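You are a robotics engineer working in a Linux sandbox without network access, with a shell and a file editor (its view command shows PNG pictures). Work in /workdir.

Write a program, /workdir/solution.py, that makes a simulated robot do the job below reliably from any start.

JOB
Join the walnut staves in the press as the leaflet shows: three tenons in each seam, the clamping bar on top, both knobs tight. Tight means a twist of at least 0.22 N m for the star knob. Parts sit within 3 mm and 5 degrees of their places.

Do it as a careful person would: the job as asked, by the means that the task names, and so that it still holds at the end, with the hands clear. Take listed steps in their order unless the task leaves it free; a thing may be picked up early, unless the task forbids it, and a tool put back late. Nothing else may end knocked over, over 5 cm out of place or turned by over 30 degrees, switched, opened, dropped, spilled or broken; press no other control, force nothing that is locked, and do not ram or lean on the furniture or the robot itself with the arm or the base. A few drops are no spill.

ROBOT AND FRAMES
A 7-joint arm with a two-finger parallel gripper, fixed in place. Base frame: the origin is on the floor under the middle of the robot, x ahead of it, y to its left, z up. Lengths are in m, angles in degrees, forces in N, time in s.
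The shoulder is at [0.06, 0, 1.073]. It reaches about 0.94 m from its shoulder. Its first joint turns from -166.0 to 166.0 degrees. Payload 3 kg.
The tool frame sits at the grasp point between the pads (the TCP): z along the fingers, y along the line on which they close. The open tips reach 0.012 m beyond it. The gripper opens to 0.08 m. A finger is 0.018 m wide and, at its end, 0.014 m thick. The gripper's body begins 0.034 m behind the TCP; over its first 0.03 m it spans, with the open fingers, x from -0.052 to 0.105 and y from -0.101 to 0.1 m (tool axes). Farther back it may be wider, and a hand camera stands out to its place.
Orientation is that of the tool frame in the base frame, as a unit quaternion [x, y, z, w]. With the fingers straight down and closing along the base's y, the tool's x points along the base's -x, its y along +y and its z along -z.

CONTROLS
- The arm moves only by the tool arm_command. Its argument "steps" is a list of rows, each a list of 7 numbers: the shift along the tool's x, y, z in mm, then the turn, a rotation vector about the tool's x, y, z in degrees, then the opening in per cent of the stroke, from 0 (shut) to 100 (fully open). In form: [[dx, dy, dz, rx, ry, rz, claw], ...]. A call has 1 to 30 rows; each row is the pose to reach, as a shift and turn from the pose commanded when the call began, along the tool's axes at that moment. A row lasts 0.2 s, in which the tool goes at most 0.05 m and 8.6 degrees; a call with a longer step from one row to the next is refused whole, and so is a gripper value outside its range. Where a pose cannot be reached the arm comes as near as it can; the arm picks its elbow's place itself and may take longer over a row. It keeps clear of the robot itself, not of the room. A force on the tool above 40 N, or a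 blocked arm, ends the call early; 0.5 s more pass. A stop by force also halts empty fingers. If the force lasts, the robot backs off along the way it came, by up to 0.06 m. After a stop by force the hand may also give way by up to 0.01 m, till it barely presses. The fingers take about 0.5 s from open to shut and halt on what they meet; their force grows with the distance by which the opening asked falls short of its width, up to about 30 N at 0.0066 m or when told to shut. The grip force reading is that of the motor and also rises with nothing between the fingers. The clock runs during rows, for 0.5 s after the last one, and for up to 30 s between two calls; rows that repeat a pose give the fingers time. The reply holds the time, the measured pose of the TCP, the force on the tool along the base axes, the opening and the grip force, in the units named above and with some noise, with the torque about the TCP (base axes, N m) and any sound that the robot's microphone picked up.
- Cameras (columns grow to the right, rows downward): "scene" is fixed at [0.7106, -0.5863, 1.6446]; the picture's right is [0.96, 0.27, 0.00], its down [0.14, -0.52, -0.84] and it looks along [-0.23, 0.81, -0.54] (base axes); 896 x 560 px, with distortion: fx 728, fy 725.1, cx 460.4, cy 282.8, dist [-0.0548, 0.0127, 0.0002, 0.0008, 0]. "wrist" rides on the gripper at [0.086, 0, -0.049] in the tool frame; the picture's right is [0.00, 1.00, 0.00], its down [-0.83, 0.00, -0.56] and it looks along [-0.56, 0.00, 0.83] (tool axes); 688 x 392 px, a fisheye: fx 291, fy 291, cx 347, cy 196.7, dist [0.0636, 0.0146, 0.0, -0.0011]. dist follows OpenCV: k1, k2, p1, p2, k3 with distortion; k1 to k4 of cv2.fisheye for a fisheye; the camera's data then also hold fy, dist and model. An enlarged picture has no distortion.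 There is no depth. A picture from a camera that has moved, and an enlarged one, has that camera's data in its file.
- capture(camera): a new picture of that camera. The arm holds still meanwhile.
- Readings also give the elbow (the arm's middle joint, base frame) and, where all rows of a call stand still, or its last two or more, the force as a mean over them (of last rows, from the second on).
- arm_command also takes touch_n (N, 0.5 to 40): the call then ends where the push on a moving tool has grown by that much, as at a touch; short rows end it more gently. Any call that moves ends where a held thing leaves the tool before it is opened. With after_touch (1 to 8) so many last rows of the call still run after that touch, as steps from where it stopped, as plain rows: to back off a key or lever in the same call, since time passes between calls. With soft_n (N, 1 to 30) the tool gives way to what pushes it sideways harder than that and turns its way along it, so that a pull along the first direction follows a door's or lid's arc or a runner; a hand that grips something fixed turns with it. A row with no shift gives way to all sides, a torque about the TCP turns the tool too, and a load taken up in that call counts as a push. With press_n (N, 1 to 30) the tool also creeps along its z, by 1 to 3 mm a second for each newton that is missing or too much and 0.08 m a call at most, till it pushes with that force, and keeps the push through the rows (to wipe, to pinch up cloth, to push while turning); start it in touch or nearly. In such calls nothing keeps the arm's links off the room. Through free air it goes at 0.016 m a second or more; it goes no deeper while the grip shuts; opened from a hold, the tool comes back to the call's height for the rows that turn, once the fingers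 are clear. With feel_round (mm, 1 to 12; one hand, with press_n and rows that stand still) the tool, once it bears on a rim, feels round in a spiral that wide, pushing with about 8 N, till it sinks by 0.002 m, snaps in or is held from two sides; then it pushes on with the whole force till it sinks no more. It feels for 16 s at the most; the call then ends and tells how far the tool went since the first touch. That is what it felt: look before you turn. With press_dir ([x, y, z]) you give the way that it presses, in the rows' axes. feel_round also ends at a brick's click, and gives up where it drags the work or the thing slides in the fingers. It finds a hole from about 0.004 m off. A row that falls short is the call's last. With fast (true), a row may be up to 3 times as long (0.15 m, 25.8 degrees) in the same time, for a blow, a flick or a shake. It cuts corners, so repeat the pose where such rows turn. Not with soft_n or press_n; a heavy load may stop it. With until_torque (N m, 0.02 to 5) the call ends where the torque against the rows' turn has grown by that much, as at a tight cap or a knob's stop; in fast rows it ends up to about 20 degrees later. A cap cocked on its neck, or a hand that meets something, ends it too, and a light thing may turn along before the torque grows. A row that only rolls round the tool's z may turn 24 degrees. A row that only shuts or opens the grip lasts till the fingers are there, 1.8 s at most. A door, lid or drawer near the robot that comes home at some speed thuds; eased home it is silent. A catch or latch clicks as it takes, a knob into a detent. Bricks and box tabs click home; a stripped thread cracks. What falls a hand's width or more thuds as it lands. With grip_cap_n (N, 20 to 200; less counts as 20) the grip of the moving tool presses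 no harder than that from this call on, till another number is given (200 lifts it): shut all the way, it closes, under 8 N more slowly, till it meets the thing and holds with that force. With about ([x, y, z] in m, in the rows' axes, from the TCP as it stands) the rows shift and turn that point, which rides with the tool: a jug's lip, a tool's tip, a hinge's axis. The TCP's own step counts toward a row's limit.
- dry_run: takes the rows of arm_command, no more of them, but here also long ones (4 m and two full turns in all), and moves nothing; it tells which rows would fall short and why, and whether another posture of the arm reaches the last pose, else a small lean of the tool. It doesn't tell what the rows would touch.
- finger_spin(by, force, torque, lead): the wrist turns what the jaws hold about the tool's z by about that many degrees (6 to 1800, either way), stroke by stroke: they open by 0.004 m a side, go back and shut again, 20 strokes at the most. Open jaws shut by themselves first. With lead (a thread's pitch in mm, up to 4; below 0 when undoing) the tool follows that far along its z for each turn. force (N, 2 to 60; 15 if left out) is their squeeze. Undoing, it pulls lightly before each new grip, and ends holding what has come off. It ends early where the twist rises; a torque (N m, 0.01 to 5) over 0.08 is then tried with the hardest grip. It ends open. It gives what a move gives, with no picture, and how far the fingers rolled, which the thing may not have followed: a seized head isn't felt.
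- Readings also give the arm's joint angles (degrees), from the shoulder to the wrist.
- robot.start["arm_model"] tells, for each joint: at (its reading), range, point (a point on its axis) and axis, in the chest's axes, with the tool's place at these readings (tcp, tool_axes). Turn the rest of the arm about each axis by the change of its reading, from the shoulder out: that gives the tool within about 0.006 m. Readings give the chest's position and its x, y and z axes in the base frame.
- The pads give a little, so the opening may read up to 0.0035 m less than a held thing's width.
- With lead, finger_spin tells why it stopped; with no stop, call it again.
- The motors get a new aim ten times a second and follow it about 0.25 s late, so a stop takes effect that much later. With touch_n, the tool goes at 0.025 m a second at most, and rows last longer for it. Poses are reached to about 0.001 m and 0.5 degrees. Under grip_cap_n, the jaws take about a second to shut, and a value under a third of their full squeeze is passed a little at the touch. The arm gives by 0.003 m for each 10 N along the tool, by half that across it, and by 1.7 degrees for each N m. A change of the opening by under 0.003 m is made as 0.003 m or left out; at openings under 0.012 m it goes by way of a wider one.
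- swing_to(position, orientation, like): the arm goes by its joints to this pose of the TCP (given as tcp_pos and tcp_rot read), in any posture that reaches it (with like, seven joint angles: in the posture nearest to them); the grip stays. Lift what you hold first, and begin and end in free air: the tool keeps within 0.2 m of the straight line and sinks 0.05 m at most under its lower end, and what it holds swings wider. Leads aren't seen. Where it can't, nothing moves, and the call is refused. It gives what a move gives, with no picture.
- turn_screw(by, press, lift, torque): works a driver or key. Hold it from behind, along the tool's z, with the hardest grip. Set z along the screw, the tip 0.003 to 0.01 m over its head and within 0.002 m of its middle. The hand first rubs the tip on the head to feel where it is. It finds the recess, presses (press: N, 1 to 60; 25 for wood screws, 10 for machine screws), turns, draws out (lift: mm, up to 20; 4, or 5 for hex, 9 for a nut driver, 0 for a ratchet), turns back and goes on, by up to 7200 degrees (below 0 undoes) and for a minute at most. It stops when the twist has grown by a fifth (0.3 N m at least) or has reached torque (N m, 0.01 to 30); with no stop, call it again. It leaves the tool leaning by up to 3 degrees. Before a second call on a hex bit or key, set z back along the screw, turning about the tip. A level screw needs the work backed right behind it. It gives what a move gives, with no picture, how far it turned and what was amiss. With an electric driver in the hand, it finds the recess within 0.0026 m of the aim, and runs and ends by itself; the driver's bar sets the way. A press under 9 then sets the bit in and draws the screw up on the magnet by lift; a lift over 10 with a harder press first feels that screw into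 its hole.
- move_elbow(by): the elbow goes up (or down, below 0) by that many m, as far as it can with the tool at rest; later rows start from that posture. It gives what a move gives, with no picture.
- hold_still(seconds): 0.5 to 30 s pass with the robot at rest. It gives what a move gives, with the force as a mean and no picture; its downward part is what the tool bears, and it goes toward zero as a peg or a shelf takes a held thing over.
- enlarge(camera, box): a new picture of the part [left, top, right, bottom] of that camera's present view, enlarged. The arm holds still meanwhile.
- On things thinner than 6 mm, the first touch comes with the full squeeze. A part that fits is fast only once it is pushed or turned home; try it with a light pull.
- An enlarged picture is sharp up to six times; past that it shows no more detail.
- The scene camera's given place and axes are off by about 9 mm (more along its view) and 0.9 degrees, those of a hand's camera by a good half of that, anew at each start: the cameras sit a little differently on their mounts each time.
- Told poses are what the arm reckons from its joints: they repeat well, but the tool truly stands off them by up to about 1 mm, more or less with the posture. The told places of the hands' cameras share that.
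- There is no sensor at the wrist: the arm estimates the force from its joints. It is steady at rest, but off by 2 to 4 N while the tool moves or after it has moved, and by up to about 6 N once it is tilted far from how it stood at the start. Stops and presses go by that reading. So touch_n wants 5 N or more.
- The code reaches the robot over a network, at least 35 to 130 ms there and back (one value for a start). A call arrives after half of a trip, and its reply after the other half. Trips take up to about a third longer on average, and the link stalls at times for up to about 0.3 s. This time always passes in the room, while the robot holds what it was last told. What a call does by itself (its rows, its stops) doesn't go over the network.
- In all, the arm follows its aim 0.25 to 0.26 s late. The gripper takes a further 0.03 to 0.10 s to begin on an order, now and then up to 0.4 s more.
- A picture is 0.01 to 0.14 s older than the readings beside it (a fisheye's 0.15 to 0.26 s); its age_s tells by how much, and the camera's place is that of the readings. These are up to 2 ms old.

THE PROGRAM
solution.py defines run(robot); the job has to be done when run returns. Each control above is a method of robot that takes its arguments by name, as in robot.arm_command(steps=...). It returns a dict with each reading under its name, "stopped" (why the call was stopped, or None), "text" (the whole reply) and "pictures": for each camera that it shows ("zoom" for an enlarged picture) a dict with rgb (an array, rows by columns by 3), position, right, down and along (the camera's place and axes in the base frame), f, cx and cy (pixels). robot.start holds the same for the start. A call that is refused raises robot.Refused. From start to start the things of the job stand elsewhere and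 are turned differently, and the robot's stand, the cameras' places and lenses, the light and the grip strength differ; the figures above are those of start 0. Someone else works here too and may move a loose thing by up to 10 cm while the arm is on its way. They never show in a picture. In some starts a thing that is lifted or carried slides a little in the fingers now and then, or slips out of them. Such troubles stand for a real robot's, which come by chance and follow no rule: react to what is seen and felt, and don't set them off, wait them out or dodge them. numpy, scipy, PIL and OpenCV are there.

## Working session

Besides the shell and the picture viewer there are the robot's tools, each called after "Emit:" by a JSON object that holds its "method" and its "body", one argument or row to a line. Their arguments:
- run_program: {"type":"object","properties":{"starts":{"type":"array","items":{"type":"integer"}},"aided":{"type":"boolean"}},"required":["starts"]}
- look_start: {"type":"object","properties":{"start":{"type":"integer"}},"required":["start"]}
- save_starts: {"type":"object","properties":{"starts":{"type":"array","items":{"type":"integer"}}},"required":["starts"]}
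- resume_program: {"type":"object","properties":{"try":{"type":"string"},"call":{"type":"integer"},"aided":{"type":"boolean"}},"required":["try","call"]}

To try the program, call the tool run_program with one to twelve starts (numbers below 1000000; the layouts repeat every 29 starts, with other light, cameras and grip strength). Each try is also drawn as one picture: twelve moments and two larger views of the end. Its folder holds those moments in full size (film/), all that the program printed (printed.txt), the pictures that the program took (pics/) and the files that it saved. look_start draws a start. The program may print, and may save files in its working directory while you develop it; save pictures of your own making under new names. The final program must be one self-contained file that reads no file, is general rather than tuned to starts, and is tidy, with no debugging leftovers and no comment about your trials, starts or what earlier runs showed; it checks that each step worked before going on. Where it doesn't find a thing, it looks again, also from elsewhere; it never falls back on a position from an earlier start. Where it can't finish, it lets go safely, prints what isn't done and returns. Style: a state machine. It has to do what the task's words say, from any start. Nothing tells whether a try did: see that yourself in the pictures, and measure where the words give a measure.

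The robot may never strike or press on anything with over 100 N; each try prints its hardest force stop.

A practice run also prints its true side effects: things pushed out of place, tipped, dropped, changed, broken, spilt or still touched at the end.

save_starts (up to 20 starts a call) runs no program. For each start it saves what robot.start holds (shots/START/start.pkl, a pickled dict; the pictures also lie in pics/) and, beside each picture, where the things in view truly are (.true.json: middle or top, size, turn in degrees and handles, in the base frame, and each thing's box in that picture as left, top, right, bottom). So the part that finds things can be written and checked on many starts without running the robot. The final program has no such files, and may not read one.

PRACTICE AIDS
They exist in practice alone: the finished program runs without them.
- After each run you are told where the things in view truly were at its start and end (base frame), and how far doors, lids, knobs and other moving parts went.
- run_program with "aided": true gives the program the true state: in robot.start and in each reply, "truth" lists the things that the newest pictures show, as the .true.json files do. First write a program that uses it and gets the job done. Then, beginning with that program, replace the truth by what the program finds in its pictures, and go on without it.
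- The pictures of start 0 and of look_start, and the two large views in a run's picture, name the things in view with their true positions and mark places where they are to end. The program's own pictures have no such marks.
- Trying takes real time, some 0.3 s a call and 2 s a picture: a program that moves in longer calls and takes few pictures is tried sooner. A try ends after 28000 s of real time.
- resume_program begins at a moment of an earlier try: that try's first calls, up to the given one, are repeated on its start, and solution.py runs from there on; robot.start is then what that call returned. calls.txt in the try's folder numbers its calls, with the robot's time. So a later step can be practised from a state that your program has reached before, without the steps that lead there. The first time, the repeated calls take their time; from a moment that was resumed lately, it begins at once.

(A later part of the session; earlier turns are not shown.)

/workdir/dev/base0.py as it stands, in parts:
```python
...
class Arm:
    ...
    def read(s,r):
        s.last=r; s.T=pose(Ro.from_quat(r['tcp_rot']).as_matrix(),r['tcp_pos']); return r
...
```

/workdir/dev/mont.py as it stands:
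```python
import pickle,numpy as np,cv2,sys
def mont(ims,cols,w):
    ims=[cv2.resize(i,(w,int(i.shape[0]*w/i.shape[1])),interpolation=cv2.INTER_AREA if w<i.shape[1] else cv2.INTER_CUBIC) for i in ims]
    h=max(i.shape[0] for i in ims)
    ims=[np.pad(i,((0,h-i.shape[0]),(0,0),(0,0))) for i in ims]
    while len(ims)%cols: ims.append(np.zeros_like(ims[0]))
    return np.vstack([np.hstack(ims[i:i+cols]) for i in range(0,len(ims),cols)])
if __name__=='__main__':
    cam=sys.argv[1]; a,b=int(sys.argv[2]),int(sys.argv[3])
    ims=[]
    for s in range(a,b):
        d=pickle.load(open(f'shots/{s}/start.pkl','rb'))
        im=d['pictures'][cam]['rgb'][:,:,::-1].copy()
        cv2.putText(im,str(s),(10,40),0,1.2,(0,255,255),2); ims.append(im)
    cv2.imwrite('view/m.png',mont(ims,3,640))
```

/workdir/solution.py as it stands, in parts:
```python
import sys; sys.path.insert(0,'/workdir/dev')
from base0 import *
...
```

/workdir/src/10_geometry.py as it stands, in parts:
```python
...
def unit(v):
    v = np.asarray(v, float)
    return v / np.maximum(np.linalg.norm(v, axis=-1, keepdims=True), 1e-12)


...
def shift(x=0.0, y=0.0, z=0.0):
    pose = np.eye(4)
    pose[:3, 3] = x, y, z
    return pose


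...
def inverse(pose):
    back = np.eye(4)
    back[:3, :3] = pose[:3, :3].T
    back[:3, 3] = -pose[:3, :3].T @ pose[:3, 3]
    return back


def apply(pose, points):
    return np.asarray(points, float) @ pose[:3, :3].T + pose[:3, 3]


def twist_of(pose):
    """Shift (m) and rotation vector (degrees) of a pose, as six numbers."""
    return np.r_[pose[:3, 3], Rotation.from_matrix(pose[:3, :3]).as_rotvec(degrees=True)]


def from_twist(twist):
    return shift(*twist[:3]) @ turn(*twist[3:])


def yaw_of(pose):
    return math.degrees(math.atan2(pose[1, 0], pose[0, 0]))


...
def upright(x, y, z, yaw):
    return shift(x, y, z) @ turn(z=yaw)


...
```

View /workdir/view/m.png

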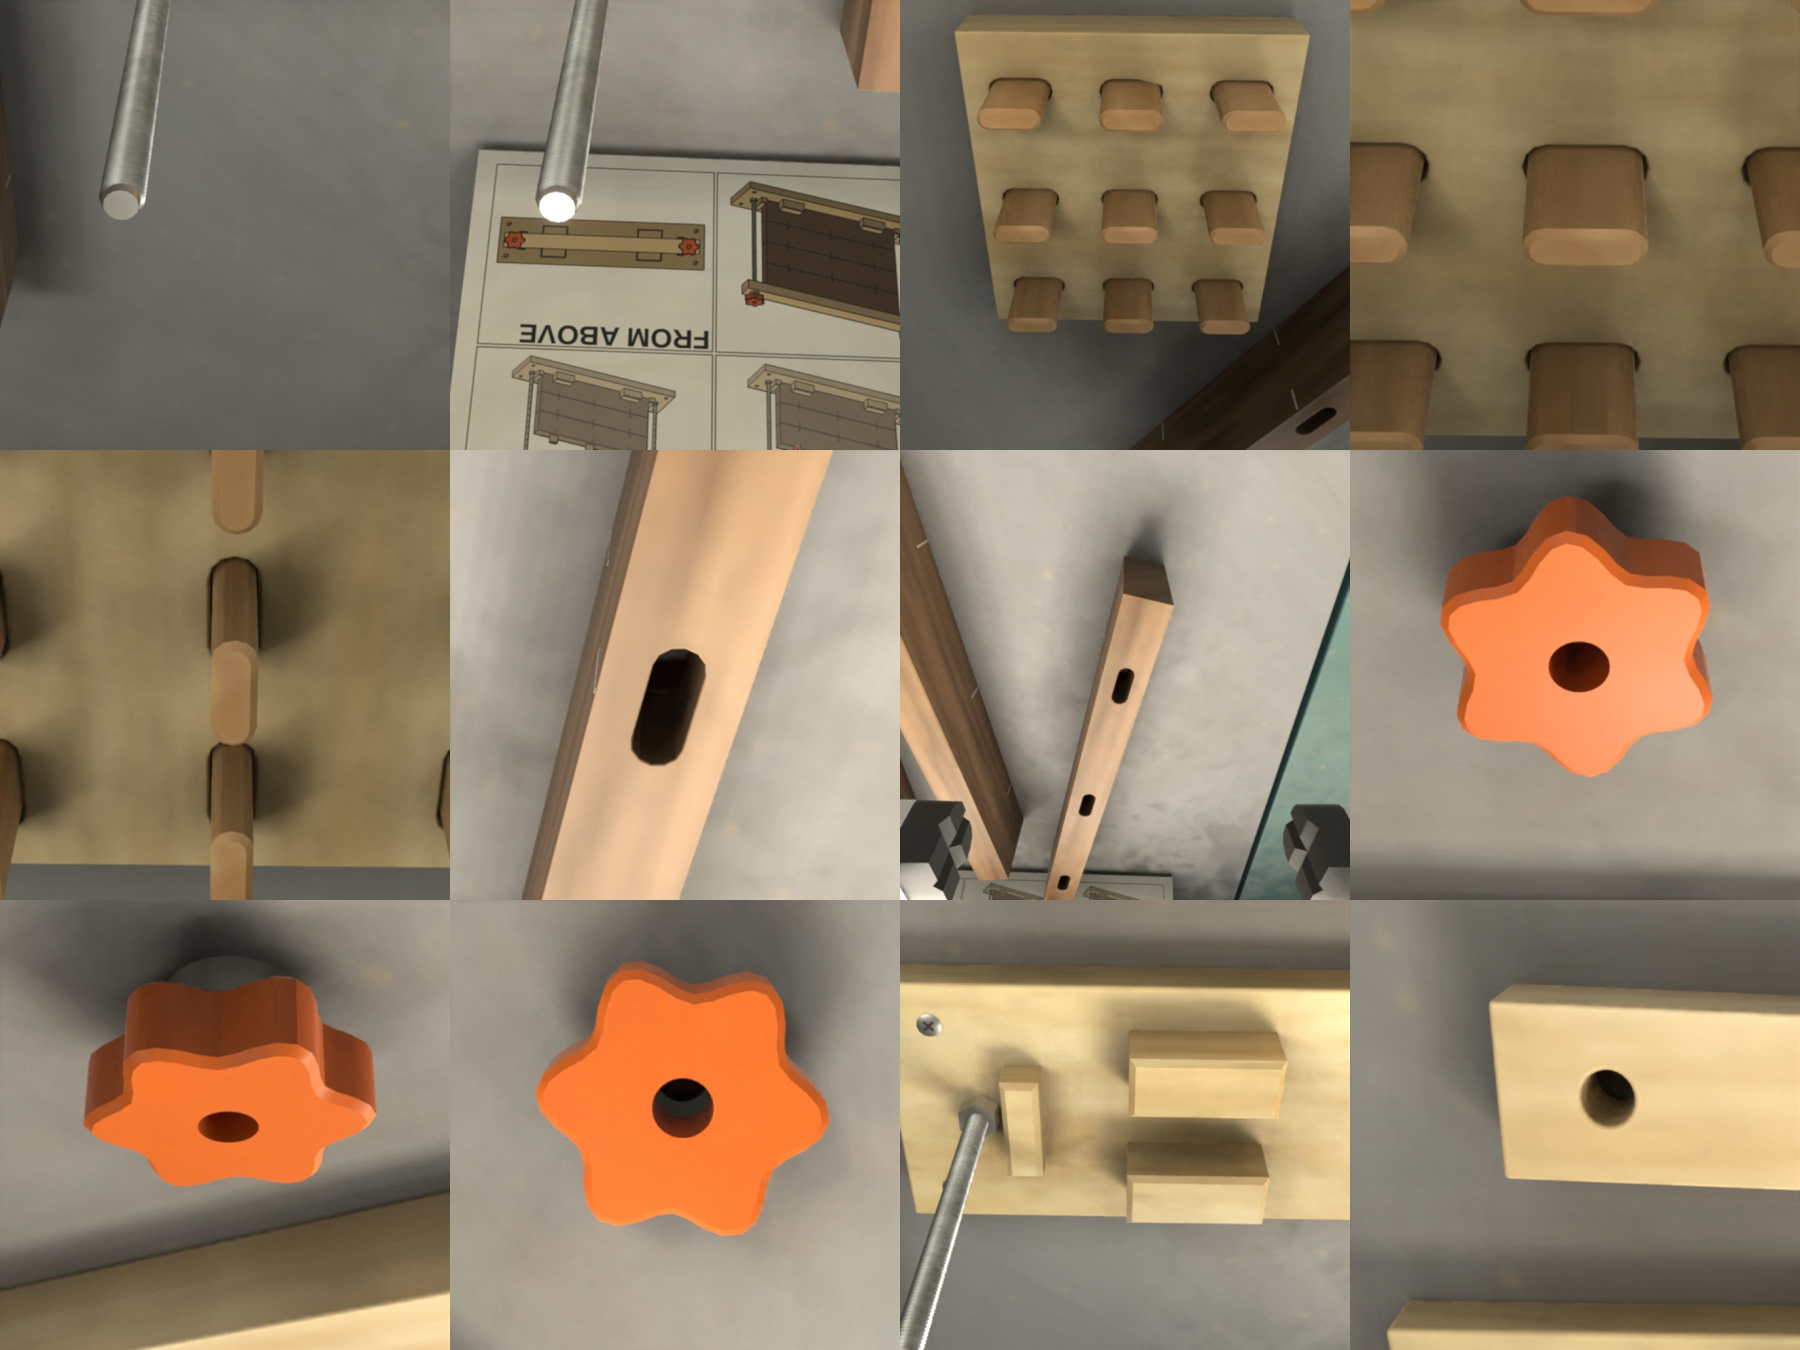

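```bash
cd /workdir && cat > src/00_head.py <<'E'
"""Joins four walnut staves in the press, with three tenons in each seam, the bar and two knobs.

Every part is found by fitting its edges to enlarged pictures of the wrist camera, whose mount is
calibrated on the press. A state machine fetches, carries, seats and checks one part after the other.
Lengths are in metres and angles in degrees; a pose is a 4 x 4 matrix.
"""
import itertools
import math

import cv2
import numpy as np
from scipy.spatial.transform import Rotation

MM = 0.001


E
cat > src/30_vision.py <<'E'
# ---------------------------------------------------------------- pictures and edge fitting


class Lens:
    """A camera's projection, as told in a picture's data."""

    def __init__(self, picture):
        self.focal = np.array([picture["f"], picture.get("fy", picture["f"])], float)
        self.centre = np.array([picture["cx"], picture["cy"]], float)
        self.model = picture.get("model")
        self.dist = picture.get("dist")
        self.size = np.array(picture["rgb"].shape[1::-1], float)

    def project(self, points):
        """Pixels of points in the camera's frame; what is behind the camera lands far outside."""
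        depth = points[..., 2:]
        flat = points[..., :2] / np.maximum(depth, 1e-4)
        radius = np.maximum(np.linalg.norm(flat, axis=-1, keepdims=True), 1e-9)
        if self.model == "fisheye":
            angle = np.arctan(radius)
            flat = flat / radius * angle * np.polyval([*self.dist[3::-1], 1], angle ** 2)
        elif self.model == "radial":
            flat = flat * np.polyval([self.dist[1], self.dist[0], 1], np.minimum(radius, 1.2) ** 2)
        return np.where(depth > 0.005, flat * self.focal + self.centre - PIXEL_MIDDLE, -1e4)

    def inside(self, pixels, margin=0.0):
        return np.all((pixels >= margin) & (pixels <= self.size - 1 - margin), axis=-1)


class Mount:
    """Where a camera truly sits, relative to its told place."""

    def __init__(self, spread):
        self.error = np.eye(4)
        self.spread = np.array(spread, float)
        self.told_in_tool = None

    @property
    def in_tool(self):
        return self.told_in_tool @ self.error


class View:
    """A picture with the pose of its camera. A wrist view also knows the hand that hides part of it."""

    def __init__(self, picture, mount, opening=None):
        self.rgb = picture["rgb"]
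        self.lens = Lens(picture)
        self.mount = mount
        self.opening = opening
        self.told = shift(*picture["position"])
        axes = np.column_stack([picture["right"], picture["down"], picture["along"]])
        self.told[:3, :3] = Rotation.from_matrix(axes).as_matrix()
        self.slack = np.eye(4)
        self.blurred = {}

    @property
    def pose(self):
        return self.told @ self.slack @ self.mount.error

    @property
    def tool(self):
        return self.told @ self.slack @ inverse(self.mount.told_in_tool)

    def pixels(self, points):
        return self.lens.project(apply(inverse(self.pose), points))

    def in_camera(self, body):
        """The body's pose in the camera's frame."""
        return inverse(self.mount.in_tool if body.held else self.pose) @ body.pose

    def contrast_image(self, blur):
        """Brightness and two colour differences, all as logarithms, so that light and cast matter little."""
        if blur not in self.blurred:
            smooth = cv2.GaussianBlur(self.rgb.astype(np.float32), (0, 0), blur)
            self.blurred[blur] = cv2.transform(np.log(smooth + 40), CONTRAST_AXES)
        return self.blurred[blur]

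    def hidden(self, points, bodies):
        """Which points, given in the camera's frame, lie behind one of the bodies or the hand."""
        blocks = [(self.in_camera(body), body.shape.solids) for body in bodies]
        if self.opening is not None:
            blocks.append((inverse(self.mount.in_tool), hand_blocks(self.opening)))
        hidden = np.zeros(len(points), bool)
        for pose, solids in blocks:
            back = inverse(pose)
            hidden |= segments_hit(back[:3, 3], apply(back, points), solids)
        return hidden


PIXEL_MIDDLE = 0.5
CONTRAST_AXES = np.array([[0.33, 0.34, 0.33], [2.0, -2.0, 0.0], [0.6, 0.6, -1.2]], np.float32)


def segments_hit(origin, ends, solids):
    """Which of the lines from the origin to the ends pass through one of the boxes (low, high)."""
    way = ends - origin
    way = np.where(np.abs(way) < 1e-9, 1e-9, way)[:, None]
    first, second = (solids[:, 0] - origin) / way, (solids[:, 1] - origin) / way
    enter, leave = np.minimum(first, second).max(axis=2), np.maximum(first, second).min(axis=2)
    return np.any((enter < leave) & (enter < 1) & (leave > 0), axis=1)


def sample(image, pixels):
    """Bilinear samples of an image at an array of pixels with two leading axes."""
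    return cv2.remap(image, np.clip(pixels, -1e4, 1e4).astype(np.float32), None, cv2.INTER_LINEAR,
                     borderMode=cv2.BORDER_REPLICATE)


class Body:
    """A shape at a pose: in the base frame or, while it is held, in the tool frame."""

    def __init__(self, shape, pose, held=False):
        self.shape, self.pose, self.held = shape, pose, held


class EdgeScan:
    """The contrast across every visible edge sample of a body in one undistorted view."""

    STEPS = 16

    def __init__(self, view, body, others, reach):
        self.view, self.body = view, body
        pose = view.in_camera(body)
        self.index, local = body.shape.facing(inverse(pose)[:3, 3])
        points = apply(pose, local)
        pixels = view.lens.project(points)
        ahead = view.lens.project(points + 1e-4 * body.shape.tangent[self.index] @ pose[:3, :3].T) - pixels
        scale = view.lens.focal[0] / np.maximum(points[:, 2], 0.005)
        keep = view.lens.inside(pixels, 4) & (np.linalg.norm(ahead, axis=1) > 0.2e-4 * scale)
        keep[keep] = ~view.hidden(points[keep], [body, *others])
        self.index, self.count = self.index[keep], int(keep.sum())
        if not self.count:
            return
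        local, points, pixels, along, self.scale = local[keep], points[keep], pixels[keep], unit(ahead[keep]), scale[keep]
        across = along[:, ::-1] * [1, -1]
        self.weight = body.shape.weight[self.index]
        self.step = np.clip(reach * self.scale / self.STEPS, 0.5, 6.0)
        self.measure(pixels, along, across)
        slope = np.column_stack([across, -np.sum(across * points[:, :2], axis=1) / points[:, 2]]) * self.scale[:, None]
        in_body = slope @ pose[:3, :3]
        self.by_body = np.hstack([in_body, np.radians(np.cross(local, in_body))])
        self.by_camera = -np.hstack([slope, np.radians(np.cross(points, slope))])

    def measure(self, pixels, along, across):
        step = float(np.median(self.step))
        image = self.view.contrast_image(0.7 if step < 1 else 1.2 if step < 2.2 else 2.4)
        offsets = np.arange(-self.STEPS - 2, self.STEPS + 3) * self.step[:, None]
        line = pixels[:, None] + offsets[..., None] * across[:, None]
        stride = max(1.2, step) * along[:, None]
        profile = sum(sample(image, line + k * stride) for k in (-1, 0, 1)) / 3
        change = np.linalg.norm(profile[:, 2:] - profile[:, :-2], axis=2)
        if step < 1:
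            change *= (1 / step) ** 0.5
        self.change = change
        middle = change[:, 1:-1]
        self.peak = (middle >= change[:, :-2]) & (middle > change[:, 2:])
        self.strength = middle ** 2 / (middle ** 2 + EDGE_CONTRAST ** 2)

    def response(self, moves):
        """How well the edges match after each of the given twists of the body."""
        ridge = cv2.GaussianBlur(np.where(self.peak, self.strength, 0).astype(np.float32), (5, 1), 1.0)
        column = np.rint(self.by_body @ moves.T / self.step[:, None]).astype(int) + self.STEPS
        found = np.take_along_axis(ridge, np.clip(column, 0, 2 * self.STEPS), axis=1)
        return self.weight @ np.where((column >= 0) & (column <= 2 * self.STEPS), found, 0)

    def nearest(self, expected, width):
        """The offset (pixels) and strength of the likeliest edge near the expected offsets."""
        offsets = np.arange(-self.STEPS, self.STEPS + 1) * self.step[:, None]
        merit = self.peak * self.strength * np.exp(-0.5 * ((offsets - expected[:, None]) / width[:, None]) ** 2)
        rows, best = np.arange(self.count), np.argmax(merit, axis=1)
        before, here, after = (self.change[rows, best + k] for k in (0, 1, 2))
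        fine = np.clip(0.5 * (before - after) / np.minimum(before - 2 * here + after, -1e-9), -0.5, 0.5)
        return offsets[rows, best] + fine * self.step, self.strength[rows, best] * (merit[rows, best] > 1e-6)

    def noise(self):
        return np.hypot(np.maximum(0.6, 0.5 * self.step), 0.08 * MM * self.scale)

    def matched(self, tolerance):
        """Which samples have a clear edge within the tolerance (or a pixel)."""
        width = np.maximum(1.0, tolerance * self.scale)
        offset, strength = self.nearest(np.zeros(self.count), width)
        return (np.abs(offset) < width) & (strength > 0.3)


EDGE_CONTRAST = 0.035
SAMPLE_SHARE = 0.2


def scan_all(bodies, views, others, reach):
    scans = [EdgeScan(view, body, [b for b in (*bodies, *others) if b is not body], reach)
             for view in views for body in bodies]
    return [scan for scan in scans if scan.count]


def search(body, views, spread, others=()):
    """Moves the body to where its edges match best within about twice the spread (a twist)."""
    spread = np.array(spread, float)
    reach = 2.2 * (spread[:3].max() + math.radians(spread[3:].max()) * body.shape.radius)
    scans = scan_all([body], views, others, reach)
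    if not scans:
        return
    dice = np.random.default_rng(0)
    seeds = np.zeros((1, 6))
    for size, count in ((1.0, 2400), (0.3, 900), (0.1, 600), (0.04, 300)):
        moves = np.vstack([seeds, seeds[dice.integers(len(seeds), size=count)] + dice.normal(size=(count, 6)) * spread * size])
        merit = sum(scan.response(moves) for scan in scans)
        merit = merit * (1 - 0.01 * np.sum((moves / np.maximum(spread, 1e-9)) ** 2, axis=1))
        seeds = moves[np.argsort(-merit)[:max(1, int(30 * size))]]
    body.pose = body.pose @ from_twist(seeds[0])


def refine(priors, views, others=(), reaches=(2 * MM, 1 * MM, 0.6 * MM), mount=None, slack=None):
    """Least-squares fit of bodies to the edges in the views.

    priors maps each body to (expected pose, spread). With a mount, that is fitted too; with a slack
    (a spread), so is each view's own error.
    """
    bodies = list(priors)
    unknowns = [(body, "pose", *priors[body]) for body in bodies]
    if mount:
        unknowns.append((mount, "error", np.eye(4), mount.spread))
    if slack is not None:
        unknowns += [(view, "slack", np.eye(4), slack) for view in views]
    place = {id(owner): slice(6 * k, 6 * k + 6) for k, (owner, *_) in enumerate(unknowns)}
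    stiffness = np.concatenate([np.array(spread, float) for *_, spread in unknowns]) ** -2.0
    for reach in reaches:
        scans = scan_all(bodies, views, others, reach)
        slopes = []
        for scan in scans:
            slope = np.zeros((scan.count, len(stiffness)))
            slope[:, place[id(scan.body)]] = scan.by_body
            for owner in (scan.view.mount, None if scan.body.held else scan.view):
                if id(owner) in place:
                    slope[:, place[id(owner)]] = scan.by_camera
            slopes.append(slope)
        off = np.concatenate([twist_of(inverse(expected) @ getattr(owner, name)) for owner, name, expected, _ in unknowns])
        move = np.zeros(len(stiffness))
        for share in (0.5, 0.35, 0.25, 0.15, 0.1):
            normal, pull = np.diag(stiffness), -stiffness * off
            for scan, slope in zip(scans, slopes):
                noise = scan.noise()
                width = np.maximum(share * reach * scan.scale, 1.5 * noise)
                offset, strength = scan.nearest(slope @ move, width)
                weight = SAMPLE_SHARE * scan.weight * strength / noise ** 2 / (1 + ((offset - slope @ move) / width) ** 2) ** 2
                normal = normal + slope.T @ (weight[:, None] * slope)
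                pull = pull + slope.T @ (weight * offset)
            move = np.linalg.solve(normal, pull)
        for owner, name, *_ in unknowns:
            setattr(owner, name, getattr(owner, name) @ from_twist(move[place[id(owner)]]))


def agreement(body, views, others=(), tag=None, tolerance=0.35 * MM):
    """The share of the body's visible edge samples (of one tag, if given) that the views confirm, and their number."""
    good = total = count = 0
    for scan in scan_all([body], views, others, 1.5 * MM):
        weight = scan.weight * (True if tag is None else body.shape.tag[scan.index] == tag)
        good, total, count = good + weight @ scan.matched(tolerance), total + weight.sum(), count + np.count_nonzero(weight)
    return good / max(total, 1e-9), count


E
cat > src/20_shapes.py <<'E'
# ---------------------------------------------------------------- the parts' shapes


class Shape:
    """Edge samples of a part, in its own frame, and boxes that stand for its bulk."""

    def __init__(self):
        self.point, self.tangent, self.face_a, self.face_b = (np.zeros((0, 3)) for _ in range(4))
        self.round, self.weight, self.tag = np.zeros(0), np.zeros(0), np.zeros(0, "U12")
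        self.solids = np.zeros((0, 2, 3))

    @property
    def radius(self):
        return float(np.linalg.norm(self.point, axis=1).max())

    def add(self, point, tangent, face_a, face_b, weight=1.0, tag="", round_by=0.0):
        fields = dict(point=point, tangent=tangent, face_a=face_a, face_b=face_b, weight=weight, tag=tag, round=round_by)
        for name, value in fields.items():
            old = getattr(self, name)
            setattr(self, name, np.concatenate([old, np.broadcast_to(value, (len(point), *old.shape[1:]))]))

    def line(self, start, end, face_a, face_b, spacing, **how):
        """An edge between two faces, given by their normals."""
        start, end = np.array(start, float), np.array(end, float)
        count = max(2, int(np.linalg.norm(end - start) / spacing + 0.37))
        share = (np.arange(count) + 1.0) / (count + 1)
        self.add(start + share[:, None] * (end - start), unit(end - start), face_a, face_b, **how)

    def loop(self, outline, z, face, wall=None, **how):
        """A closed curve of (x, y) points at a height. Its wall's normal rises by the slope wall; a hole has none."""
        points = np.column_stack([outline, np.full(len(outline), z)])
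        tangent = unit(np.roll(points, -1, axis=0) - np.roll(points, 1, axis=0))
        outward = np.cross(tangent, UP)
        self.add(points, tangent, face, face if wall is None else unit(outward + wall * UP), **how)

    def column(self, x, y, low, high, radius, spacing, outward=(0, 0, 0), **how):
        """The two outlines of an upright cylinder, or of the half of it that faces outward."""
        for side in (1, -1):
            self.line((x, y, low), (x, y, high), outward, outward, spacing, round_by=side * radius, **how)

    def solid(self, low, high, inset=0.3 * MM):
        box = np.array([np.minimum(low, high) + inset, np.maximum(low, high) - inset])
        self.solids = np.concatenate([self.solids, box[None]])

    def box(self, low, high, spacing, foot=1.0, bevel=0.0, **how):
        """A box's twelve edges; foot weighs the four lowest ones."""
        corners, axes = np.array([low, high], float), np.eye(3)
        weight = how.pop("weight", 1.0)
        for a, b, c in ((0, 1, 2), (1, 2, 0), (2, 0, 1)):
            for i, j in itertools.product((0, 1), repeat=2):
                ends = corners.copy()
                ends[:, b], ends[:, c] = corners[i, b], corners[j, c]
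                face_a, face_b = axes[b] * (2 * i - 1), axes[c] * (2 * j - 1)
                lowest = face_a[2] + face_b[2] < 0
                if foot or not lowest:
                    self.line(*(ends - bevel * (face_a + face_b)), face_a, face_b, spacing,
                              weight=weight * (foot if lowest else 1), **how)
        self.solid(low, high, 0.3 * MM + bevel)

    def facing(self, eye):
        """The samples that face an eye, and where they are."""
        sight = unit(eye - self.point)
        sideways = unit(np.cross(self.tangent, sight)) * np.sign(self.round)[:, None]
        sharp = np.maximum(np.sum(self.face_a * sight, axis=1), np.sum(self.face_b * sight, axis=1)) > 0.08
        index = np.flatnonzero(np.where(self.round == 0, sharp, np.sum(sideways * self.face_a, axis=1) >= 0))
        return index, (self.point + sideways * np.abs(self.round)[:, None])[index]


def circle(radius, count, x=0.0, y=0.0):
    angle = np.arange(count) * 2 * np.pi / count
    return np.column_stack([x + radius * np.cos(angle), y + radius * np.sin(angle)])


def stadium(length, width, count, x=0.0, y=0.0):
    """An oblong with round ends, along x; count points to each end and side."""
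    half, radius = (length - width) / 2, width / 2
    angle = (np.arange(count) + 0.5) * np.pi / count - np.pi / 2
    end = np.column_stack([half + radius * np.cos(angle), radius * np.sin(angle)])
    side = np.column_stack([half - 2 * half * (np.arange(count) + 0.5) / count, np.full(count, radius)])
    return np.vstack([end, side, -end, -side]) + [x, y]


E
cat > src/25_parts.py <<'E'
TABLE = 0.740
STAVE_LENGTH, STAVE_THICKNESS, STAVE_HEIGHT = 300 * MM, 24 * MM, 56 * MM
MORTISE_PITCH, MORTISE_LENGTH, MORTISE_WIDTH = 105 * MM, 24 * MM, 10 * MM
BAR_LENGTH, BAR_WIDTH, BAR_HEIGHT, BAR_HOLE = 390 * MM, 32 * MM, 22 * MM, 5 * MM
ROD_PLACE = 175 * MM


def stave_shape(mortised=True):
    """The frame of every loose part lies in the middle of its top face."""
    shape = Shape()
    x, y = STAVE_LENGTH / 2, STAVE_THICKNESS / 2
    shape.box((-x, -y, -STAVE_HEIGHT), (x, y, 0), 4 * MM, foot=0.5)
    for place in (-MORTISE_PITCH, 0, MORTISE_PITCH) if mortised else ():
        shape.loop(stadium(MORTISE_LENGTH, MORTISE_WIDTH, 7, place), 0, UP, tag="mortise")
    return shape


def bar_shape():
    shape = Shape()
    x, y = BAR_LENGTH / 2, BAR_WIDTH / 2
    shape.box((-x, -y, -BAR_HEIGHT), (x, y, 0), 5 * MM, foot=0.5, bevel=0.2 * MM)
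    for place in (-ROD_PLACE, ROD_PLACE):
        shape.loop(circle(BAR_HOLE, 20, place), 0, UP, tag="hole")
    return shape


def hand_blocks(opening):
    """Boxes in the tool frame around what the wrist camera sees of the hand."""
    gap = opening / 2
    boxes = [((-0.022, -0.105, -0.100), (0.022, 0.105, -0.033))]
    for side in (1, -1):
        for inner, outer, front, back in ((-0.0008, 0.016, 0.013, -0.011), (0.006, 0.029, -0.009, -0.034)):
            y = sorted([side * (gap + inner), side * (gap + outer)])
            boxes.append(((-0.0102, y[0], back), (0.0102, y[1], front)))
    return np.array(boxes)


E
cat > build.sh <<'E'
#!/bin/bash
cd /workdir && python3 - <<'P'
import glob,re
t='\n\n\n'.join(open(f).read().strip('\n') for f in sorted(glob.glob('src/*.py')))+'\n'
open('dev/sol.py','w').write(t)
P
E
chmod +x build.sh; ./build.sh
cat > dev/dbg.py <<'E'
import numpy as np, cv2, pickle, sys
sys.path.insert(0,'/workdir/dev')
import sol
from sol import *
from mont import mont
np.set_printoptions(precision=3,suppress=True,linewidth=170)
def overlay(view,bodies,others=(),up=1):
    im=view.rgb[:,:,::-1].copy()
    if up!=1: im=cv2.resize(im,None,fx=up,fy=up,interpolation=cv2.INTER_CUBIC)
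    for b in bodies:
        oth=[o for o in (*bodies,*others) if o is not b]
        if view.lens.model:
            pose=view.in_camera(b); i,loc=b.shape.facing(inverse(pose)[:3,3]); px=view.lens.project(apply(pose,loc)); ok=np.ones(len(px),bool)
        else:
            s=EdgeScan(view,b,oth,1.5*MM)
            if not s.count: continue
            pose=view.in_camera(b); i,loc=b.shape.facing(inverse(pose)[:3,3])
            px=view.lens.project(apply(pose,loc[np.isin(i,s.index)])); ok=s.matched(0.35*MM)
        for p,o in zip(px,ok):
            if abs(p).max()<5000: cv2.circle(im,tuple(int(v) for v in np.rint(((p+.5)*up-.5)*16)),24,(0,255,0) if o else (255,0,255),-1,cv2.LINE_AA,4)
    return im
def mm(t): t=np.array(t,float).copy(); t[:3]*=1000; return t
def ortho(view,frame,z,xr,yr,res):
    xs=np.arange(xr[0],xr[1],res)+res/2; ys=np.arange(yr[1],yr[0],-res)-res/2
    X,Y=np.meshgrid(xs,ys); P=apply(frame,np.stack([X,Y,0*X],-1)); P[...,2]=z
    px=view.pixels(P); im=sample(view.rgb,px)[:,:,::-1].copy(); im[~view.lens.inside(px)]=0
    return im
def grid(im,xr,yr,res,step):
    for k in range(int(np.ceil(xr[0]/step)),int(xr[1]/step)+1):
        c=int((k*step-xr[0])/res); im[::4,min(c,im.shape[1]-1)]=(255,255,0); cv2.putText(im,f'{k*step*1000:.0f}',(c+1,10),0,0.35,(255,255,0))
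    for k in range(int(np.ceil(yr[0]/step)),int(yr[1]/step)+1):
        c=int((yr[1]-k*step)/res); im[min(c,im.shape[0]-1),::4]=(255,255,0); cv2.putText(im,f'{k*step*1000:.0f}',(1,c-1),0,0.35,(255,255,0))
    return im
E
cat > dev/meas0.py <<'E'
from dbg import *
mount=Mount([5*MM]*3+[0.6]*3)
L=[l for r in ('005','006') for l in pickle.load(open(f'/workdir/runs/{r}_start1/log.pkl','rb')) if l['cam']=='wrist' and l['tag']!='fingers']
V=[View(l['pic'],mount,0.08) for l in L]; tags=[l['tag'] for l in L]
tw=np.array([twist_of(inverse(inverse(L[0]['T'])@V[0].told)@inverse(l['T'])@v.told) for l,v in zip(L,V)])
mount.told_in_tool=inverse(L[0]['T'])@V[0].told@from_twist(tw.mean(0))
def sel(*t): return [v for v,g in zip(V,tags) if g in t]
if __name__=='__main__':
    print(mount.told_in_tool.round(4),mm(tw.std(0)))
    st=Body(stave_shape(False),upright(0.545,0.509,0.796,-13)); bar=Body(bar_shape(),upright(0.467,0.081,0.762,-91))
    for b,vs in ((st,sel('stave')),(bar,sel('press','bar'))):
        for v in vs:
            c=Body(b.shape,b.pose.copy()); search(c,[v],[4*MM,4*MM,0,0,0,1]); 
            refine({c:(b.pose,[10*MM,10*MM,.1*MM,.05,.05,3])},[v])
            print(mm(twist_of(inverse(b.pose)@c.pose)),agreement(c,[v]))
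    vs=sel('stave','press','bar'); pr={b:(b.pose.copy(),[1*MM,1*MM,.5*MM,.1,.1,1]) for b in (st,bar)}
    refine(pr,vs,reaches=[12*MM,10*MM,8*MM,6*MM,4*MM,3*MM,2*MM],mount=mount)
    refine(pr,vs,reaches=[2*MM,1*MM,.6*MM],mount=mount,slack=[.4*MM]*3+[.03]*3)
    print('mount',mm(twist_of(mount.error)),[agreement(b,vs) for b in pr],[mm(twist_of(b.pose)) for b in pr])
    print(np.array([mm(twist_of(v.slack)) for v in vs]))
    pickle.dump((mount.error,st.pose,bar.pose),open('/workdir/dev/m0.pkl','wb'))
    cv2.imwrite('/workdir/view/m.png',mont([overlay(v,[st,bar]) for v in (vs[0],vs[10],vs[11],vs[14],vs[15],vs[19])],3,500))
E
cd dev && time python3 meas0.py
```

```text
[[-0.003 -0.827 -0.562  0.087]
 [ 1.    -0.002 -0.001 -0.   ]
 [-0.    -0.562  0.827 -0.049]
 [ 0.     0.     0.     1.   ]] [0.594 0.465 0.285 0.045 0.03  0.054]
[-1.735 -1.95   0.006  0.001  0.003 -0.89 ] (np.float64(1.0), np.int64(44))
[-3.528 -1.87   0.02   0.003 -0.003 -0.884] (np.float64(0.9827586206896551), np.int64(177))
[-0.    -0.203  0.006  0.001  0.    -0.877] (np.float64(1.0), np.int64(45))
[-4.193 -0.102  0.027  0.003 -0.002 -0.878] (np.float64(0.9770992366412213), np.int64(131))
[-3.051 -3.873 -0.007  0.011 -0.002 -0.969] (np.float64(1.0), np.int64(53))
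[-3.166 -3.944 -0.006  0.022  0.001 -0.964] (np.float64(0.9895470383275261), np.int64(171))
[ 0.    -2.27  -0.009  0.008  0.001 -0.957] (np.float64(1.0), np.int64(50))
[-3.803 -2.127 -0.01   0.038 -0.    -0.958] (np.float64(1.0), np.int64(212))
[-2.53  -3.719  0.011  0.002 -0.004 -1.173] (np.float64(0.8369565217391305), np.int64(92))
[-1.651 -3.694  0.015  0.003  0.006 -1.203] (np.float64(0.9411764705882353), np.int64(102))
[-5.157  0.227  0.     0.003  0.    -1.159] (np.float64(0.9473684210526315), np.int64(93))
[-0.     0.106  0.     0.003  0.    -1.169] (np.float64(1.0), np.int64(62))
[-2.309 -3.678  0.011  0.002 -0.004 -1.141] (np.float64(0.8426966292134831), np.int64(89))
[-1.812 -3.673  0.015  0.003  0.006 -1.208] (np.float64(0.9411764705882353), np.int64(102))
[ 0.     1.564 -0.    -0.    -0.    -1.218] (np.float64(0.686046511627907), np.int64(59))
[ 2.706 -2.387 -0.001 -0.007 -0.001 -1.235] (np.float64(0.9289940828402367), np.int64(102))
[ 0.195  0.921  0.008 -0.01  -0.003 -1.279] (np.float64(0.8876404494382022), np.int64(154))
[ 1.994  1.033  0.005 -0.009  0.002 -1.377] (np.float64(0.9159663865546218), np.int64(137))
[-1.94  10.228  0.     0.     0.    -0.186] (np.float64(0.15384615384615385), np.int64(26))
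[-1.52  -1.716  0.011  0.001 -0.007 -1.166] (np.float64(0.8260869565217391), np.int64(63))
[-1.577 -5.505 -0.    -0.     0.    -1.261] (np.float64(1.0), np.int64(26))
[-0.37  -5.615  0.012 -0.002  0.009 -1.234] (np.float64(0.8333333333333334), np.int64(66))
mount [-1.311  2.147  1.957  0.011  0.221 -0.778] [(np.float64(0.9913366336633663), np.int64(885)), (np.float64(0.8807429130009775), np.int64(1138))] [array([543.875, 509.117, 795.757,   0.101,  -0.021, -13.094]), array([466.074,  80.797, 762.247,  -0.106,   0.063, -91.411])]
[[-0.219 -0.01   0.069 -0.    -0.009 -0.001]
 [ 0.095 -0.041  0.154 -0.     0.002  0.001]
 [ 0.019  0.254 -0.023 -0.013 -0.    -0.   ]
 [ 0.054 -0.002  0.007 -0.     0.001  0.003]
 [-0.09  -0.104  0.104  0.002 -0.004  0.003]
 [ 0.58   0.039 -0.03   0.     0.023  0.01 ]
 [-0.112 -0.012  0.011  0.    -0.004 -0.004]
 [-0.007  0.237 -0.028 -0.013  0.001 -0.003]
 [ 0.127 -0.107  0.015  0.008  0.005 -0.001]
 [-0.124  0.014  0.019  0.003 -0.006 -0.001]
 [ 0.185  0.086 -0.045 -0.002  0.005 -0.002]
 [ 0.272 -0.31   0.122  0.009  0.008 -0.001]
 [-0.016  0.038 -0.063 -0.001  0.    -0.   ]
 [-0.056  0.031  0.174 -0.003 -0.001 -0.002]
 [-0.117 -0.007 -0.044 -0.004 -0.    -0.001]
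 [-0.094  0.078 -0.084  0.005 -0.006  0.001]
 [-0.044 -0.02  -0.128 -0.003  0.001 -0.001]
 [-0.163  0.026 -0.173  0.01  -0.008  0.003]
 [ 0.     0.     0.     0.     0.     0.   ]
 [-0.276 -0.057  0.004  0.001 -0.006 -0.002]
 [-0.031 -0.103 -0.02   0.002 -0.    -0.002]
 [ 0.009 -0.016 -0.027 -0.001  0.001 -0.001]]
real	0m2.695s
user	0m3.147s
sys	0m0.771s
```

View /workdir/view/m.png

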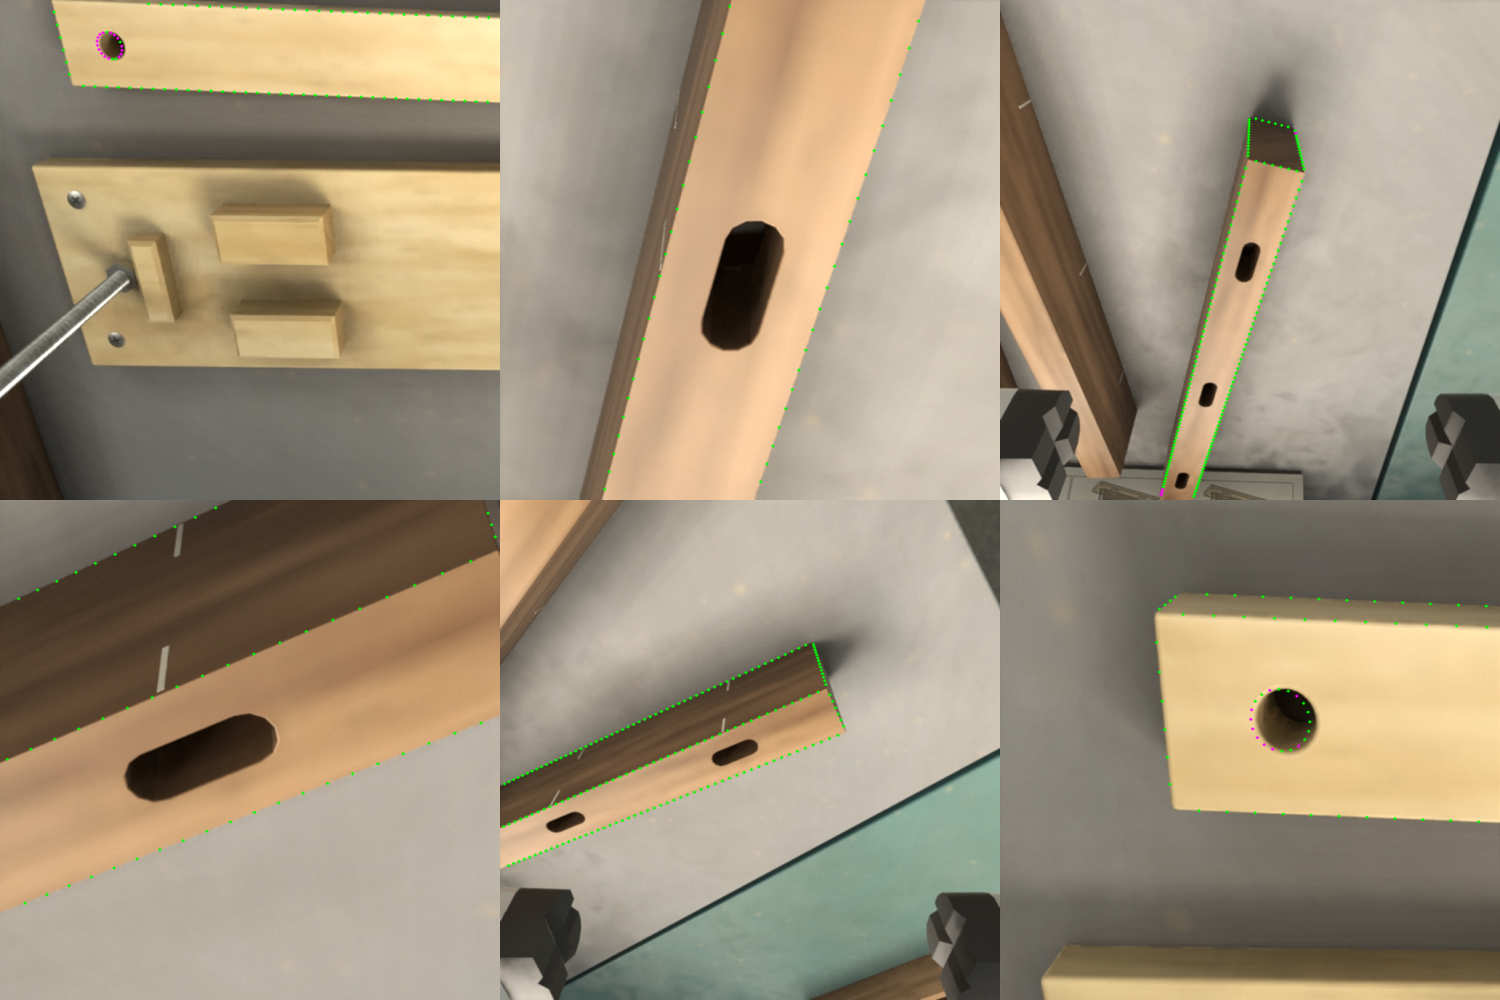

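```bash
cd /workdir/dev && cat > meas1.py <<'E'
from meas0 import *
last=None
for l,v in zip(L,V):
    if last is not None and np.allclose(last,l['T']): continue
    last=l['T']
    d=v.told@inverse(mount.told_in_tool)
    print(l['tag'],mm(twist_of(inverse(l['T'])@d)),'base',(d[:3,3]-l['T'][:3,3])*1000,l['T'][:3,3],round(yaw_of(l['T'])))
mount.error,_,_=pickle.load(open('m0.pkl','rb'))
F=upright(0.5565,0.08,0,-90)
vs=sel('press')
ims=[grid(ortho(vs[i],F,z,(0.05,0.23),(-0.06,0.06),0.00025),(0.05,0.23),(-0.06,0.06),0.00025,0.02) for z in (0.758,0.778) for i in (0,2)]
cv2.imwrite('/workdir/view/m.png',mont(ims,2,720))
E
python3 meas1.py
```

```text
press [ 0.364 -0.145 -0.035  0.045 -0.048  0.004] base [-0.364 -0.145  0.036] [0.505 0.08  1.1  ] 180
press [-0.66  -0.91  -0.081 -0.016 -0.043  0.01 ] base [-0.909 -0.661  0.079] [0.554 0.13  1.1  ] 90
press [ 0.332 -0.309 -0.146 -0.042  0.024 -0.002] base [-0.332 -0.31   0.146] [0.505 0.08  1.101] -180
press [-0.502  0.951  0.094 -0.067 -0.024  0.088] base [-0.95   0.504 -0.095] [0.555 0.03  1.101] -90
press [-1.58   0.468 -0.222 -0.062  0.031  0.04 ] base [-1.638 -0.188  0.22 ] [0.605 0.071 1.1  ] -10
tip [-0.319 -0.882 -0.169 -0.031 -0.044 -0.023] base [-0.814 -0.466  0.169] [ 0.553 -0.087  1.121] 100
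tip [ 0.373 -0.265  0.033 -0.036 -0.036  0.031] base [-0.373 -0.267 -0.029] [ 0.546 -0.095  1.121] -180
tip [-0.796  0.999  0.119 -0.043  0.045  0.058] base [-0.996  0.8   -0.118] [ 0.555 -0.104  1.122] -90
tip [-0.372 -1.19   0.115  0.093 -0.095  0.049] base [-1.108 -0.569 -0.123] [0.554 0.264 1.121] 100
tip [ 0.329 -0.195 -0.099 -0.007  0.025 -0.018] base [-0.328 -0.196  0.099] [0.546 0.255 1.122] -180
tip [-0.151  1.028 -0.201  0.005  0.076 -0.06 ] base [-1.027  0.157  0.199] [0.555 0.246 1.122] -90
rack [0.447 0.319 0.166 0.03  0.076 0.006] base [-0.549  0.006 -0.168] [ 0.556 -0.37   0.93 ] -145
rack [-0.24  -0.871  0.098  0.016  0.007 -0.036] base [-0.575 -0.697 -0.1  ] [ 0.568 -0.304  0.93 ] 125
rack [ 0.177 -0.076 -0.129  0.022 -0.031 -0.014] base [-0.188 -0.043  0.128] [ 0.547 -0.334  0.929] 170
stave [ 0.533 -0.205  0.111 -0.028  0.03   0.054] base [-0.533 -0.208 -0.11 ] [0.412 0.534 0.913] -180
stave [ 0.25   0.141  0.013  0.019 -0.064 -0.066] base [-0.249  0.141 -0.013] [0.519 0.509 0.912] 180
stave [ 0.295  0.54   0.067  0.024  0.058 -0.004] base [-0.603  0.122 -0.07 ] [0.421 0.515 0.913] -130
stave [ 0.228  0.763  0.114 -0.047 -0.005  0.011] base [-0.731  0.317 -0.113] [0.528 0.49  0.913] -130
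knob [ 0.252  0.014 -0.212 -0.009  0.048 -0.017] base [-0.253  0.016  0.211] [0.366 0.034 0.852] 180
knob [ 0.024 -0.257 -0.348  0.095 -0.015 -0.043] base [-0.277 -0.137  0.304] [0.335 0.058 0.84 ] 150
knob [ 0.376  0.547  0.267 -0.061  0.008  0.012] base [-0.692  0.132 -0.124] [0.393 0.049 0.849] -140
press [ 0.133 -0.17  -0.114  0.032  0.032  0.012] base [-0.132 -0.169  0.115] [ 0.496 -0.06   0.936] -180
press [ 0.365 -0.398  0.111  0.071 -0.048 -0.094] base [-0.364 -0.4   -0.109] [0.496 0.22  0.936] -180
```

View /workdir/view/m.png

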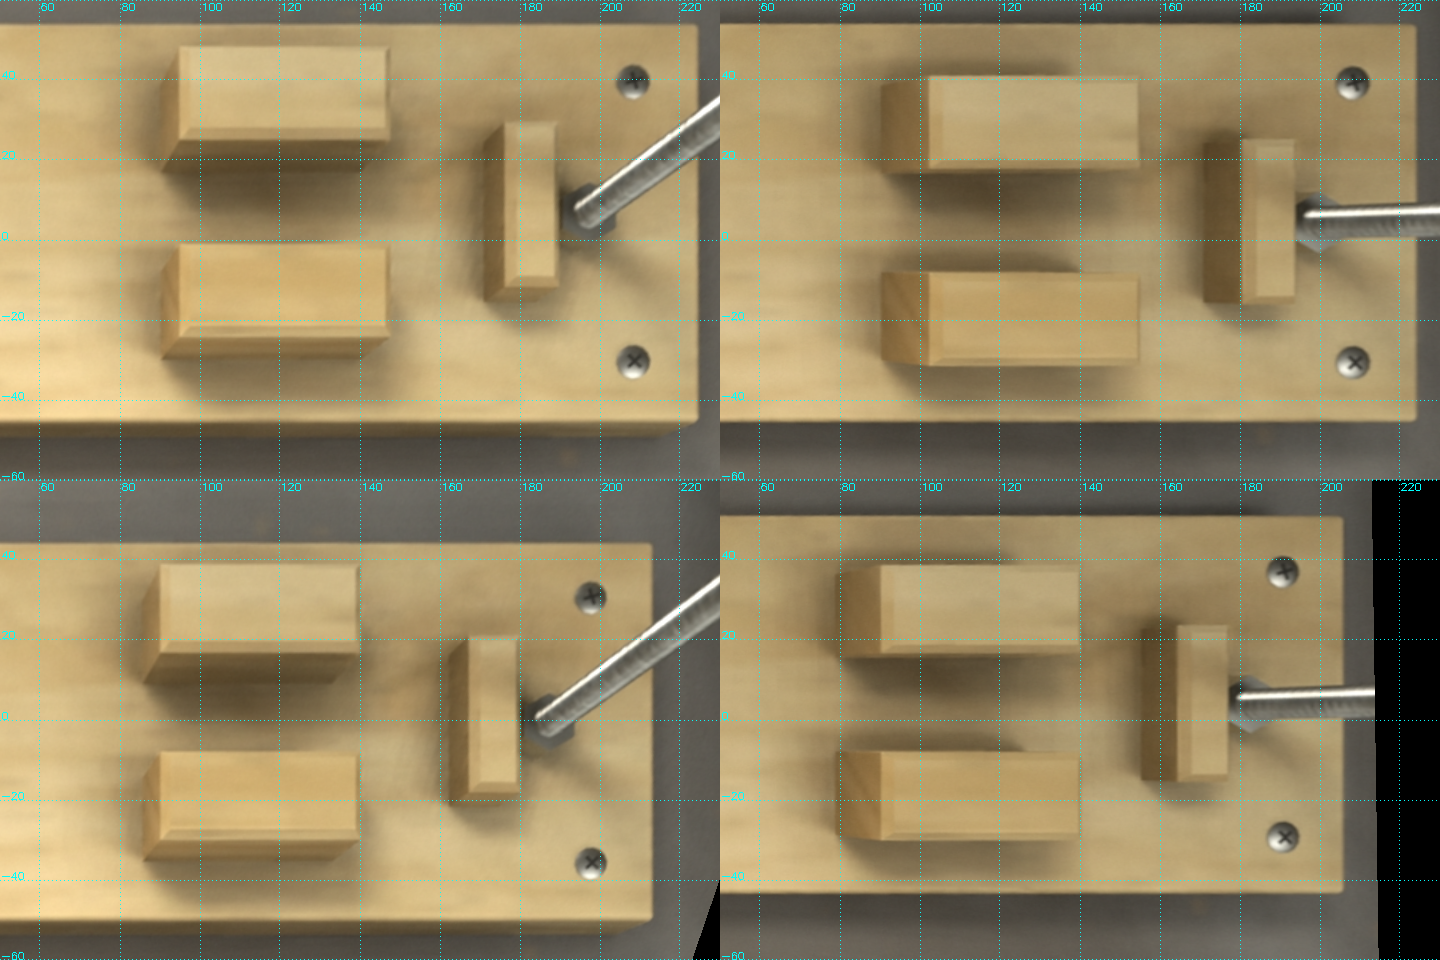

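```bash
cd /workdir/dev && cat > meas2.py <<'E'
from meas0 import *
mount.error,stp,_=pickle.load(open('m0.pkl','rb'))
def og(v,F,z,h,step,n=480): return grid(ortho(v,F,z,(-h,h),(-h,h),2*h/n),(-h,h),(-h,h),2*h/n,step)
F=upright(0.594,-0.343,0,-55); r=sel('rack'); k=sel('knob'); K=upright(0.374,0.034,0,-55)
ims=[og(r[0],F,0.764,0.085,0.02),og(r[2],F,0.764,0.085,0.02),og(r[1],F,0.792,0.02,0.005),og(r[3],F,0.792,0.02,0.005),
 og(k[0],K,0.763,0.026,0.005),og(k[2],K,0.763,0.026,0.005),og(sel('stave')[0],stp@shift(-0.11),0.796,0.02,0.005),og(sel('tip')[1],upright(0.5605,-0.115,0,-90),1.03,0.02,0.005)]
cv2.imwrite('/workdir/view/m.png',mont(ims,4,480))
# rod tips by triangulation of the discs
E
python3 meas2.py
```

```text
(no output)
```

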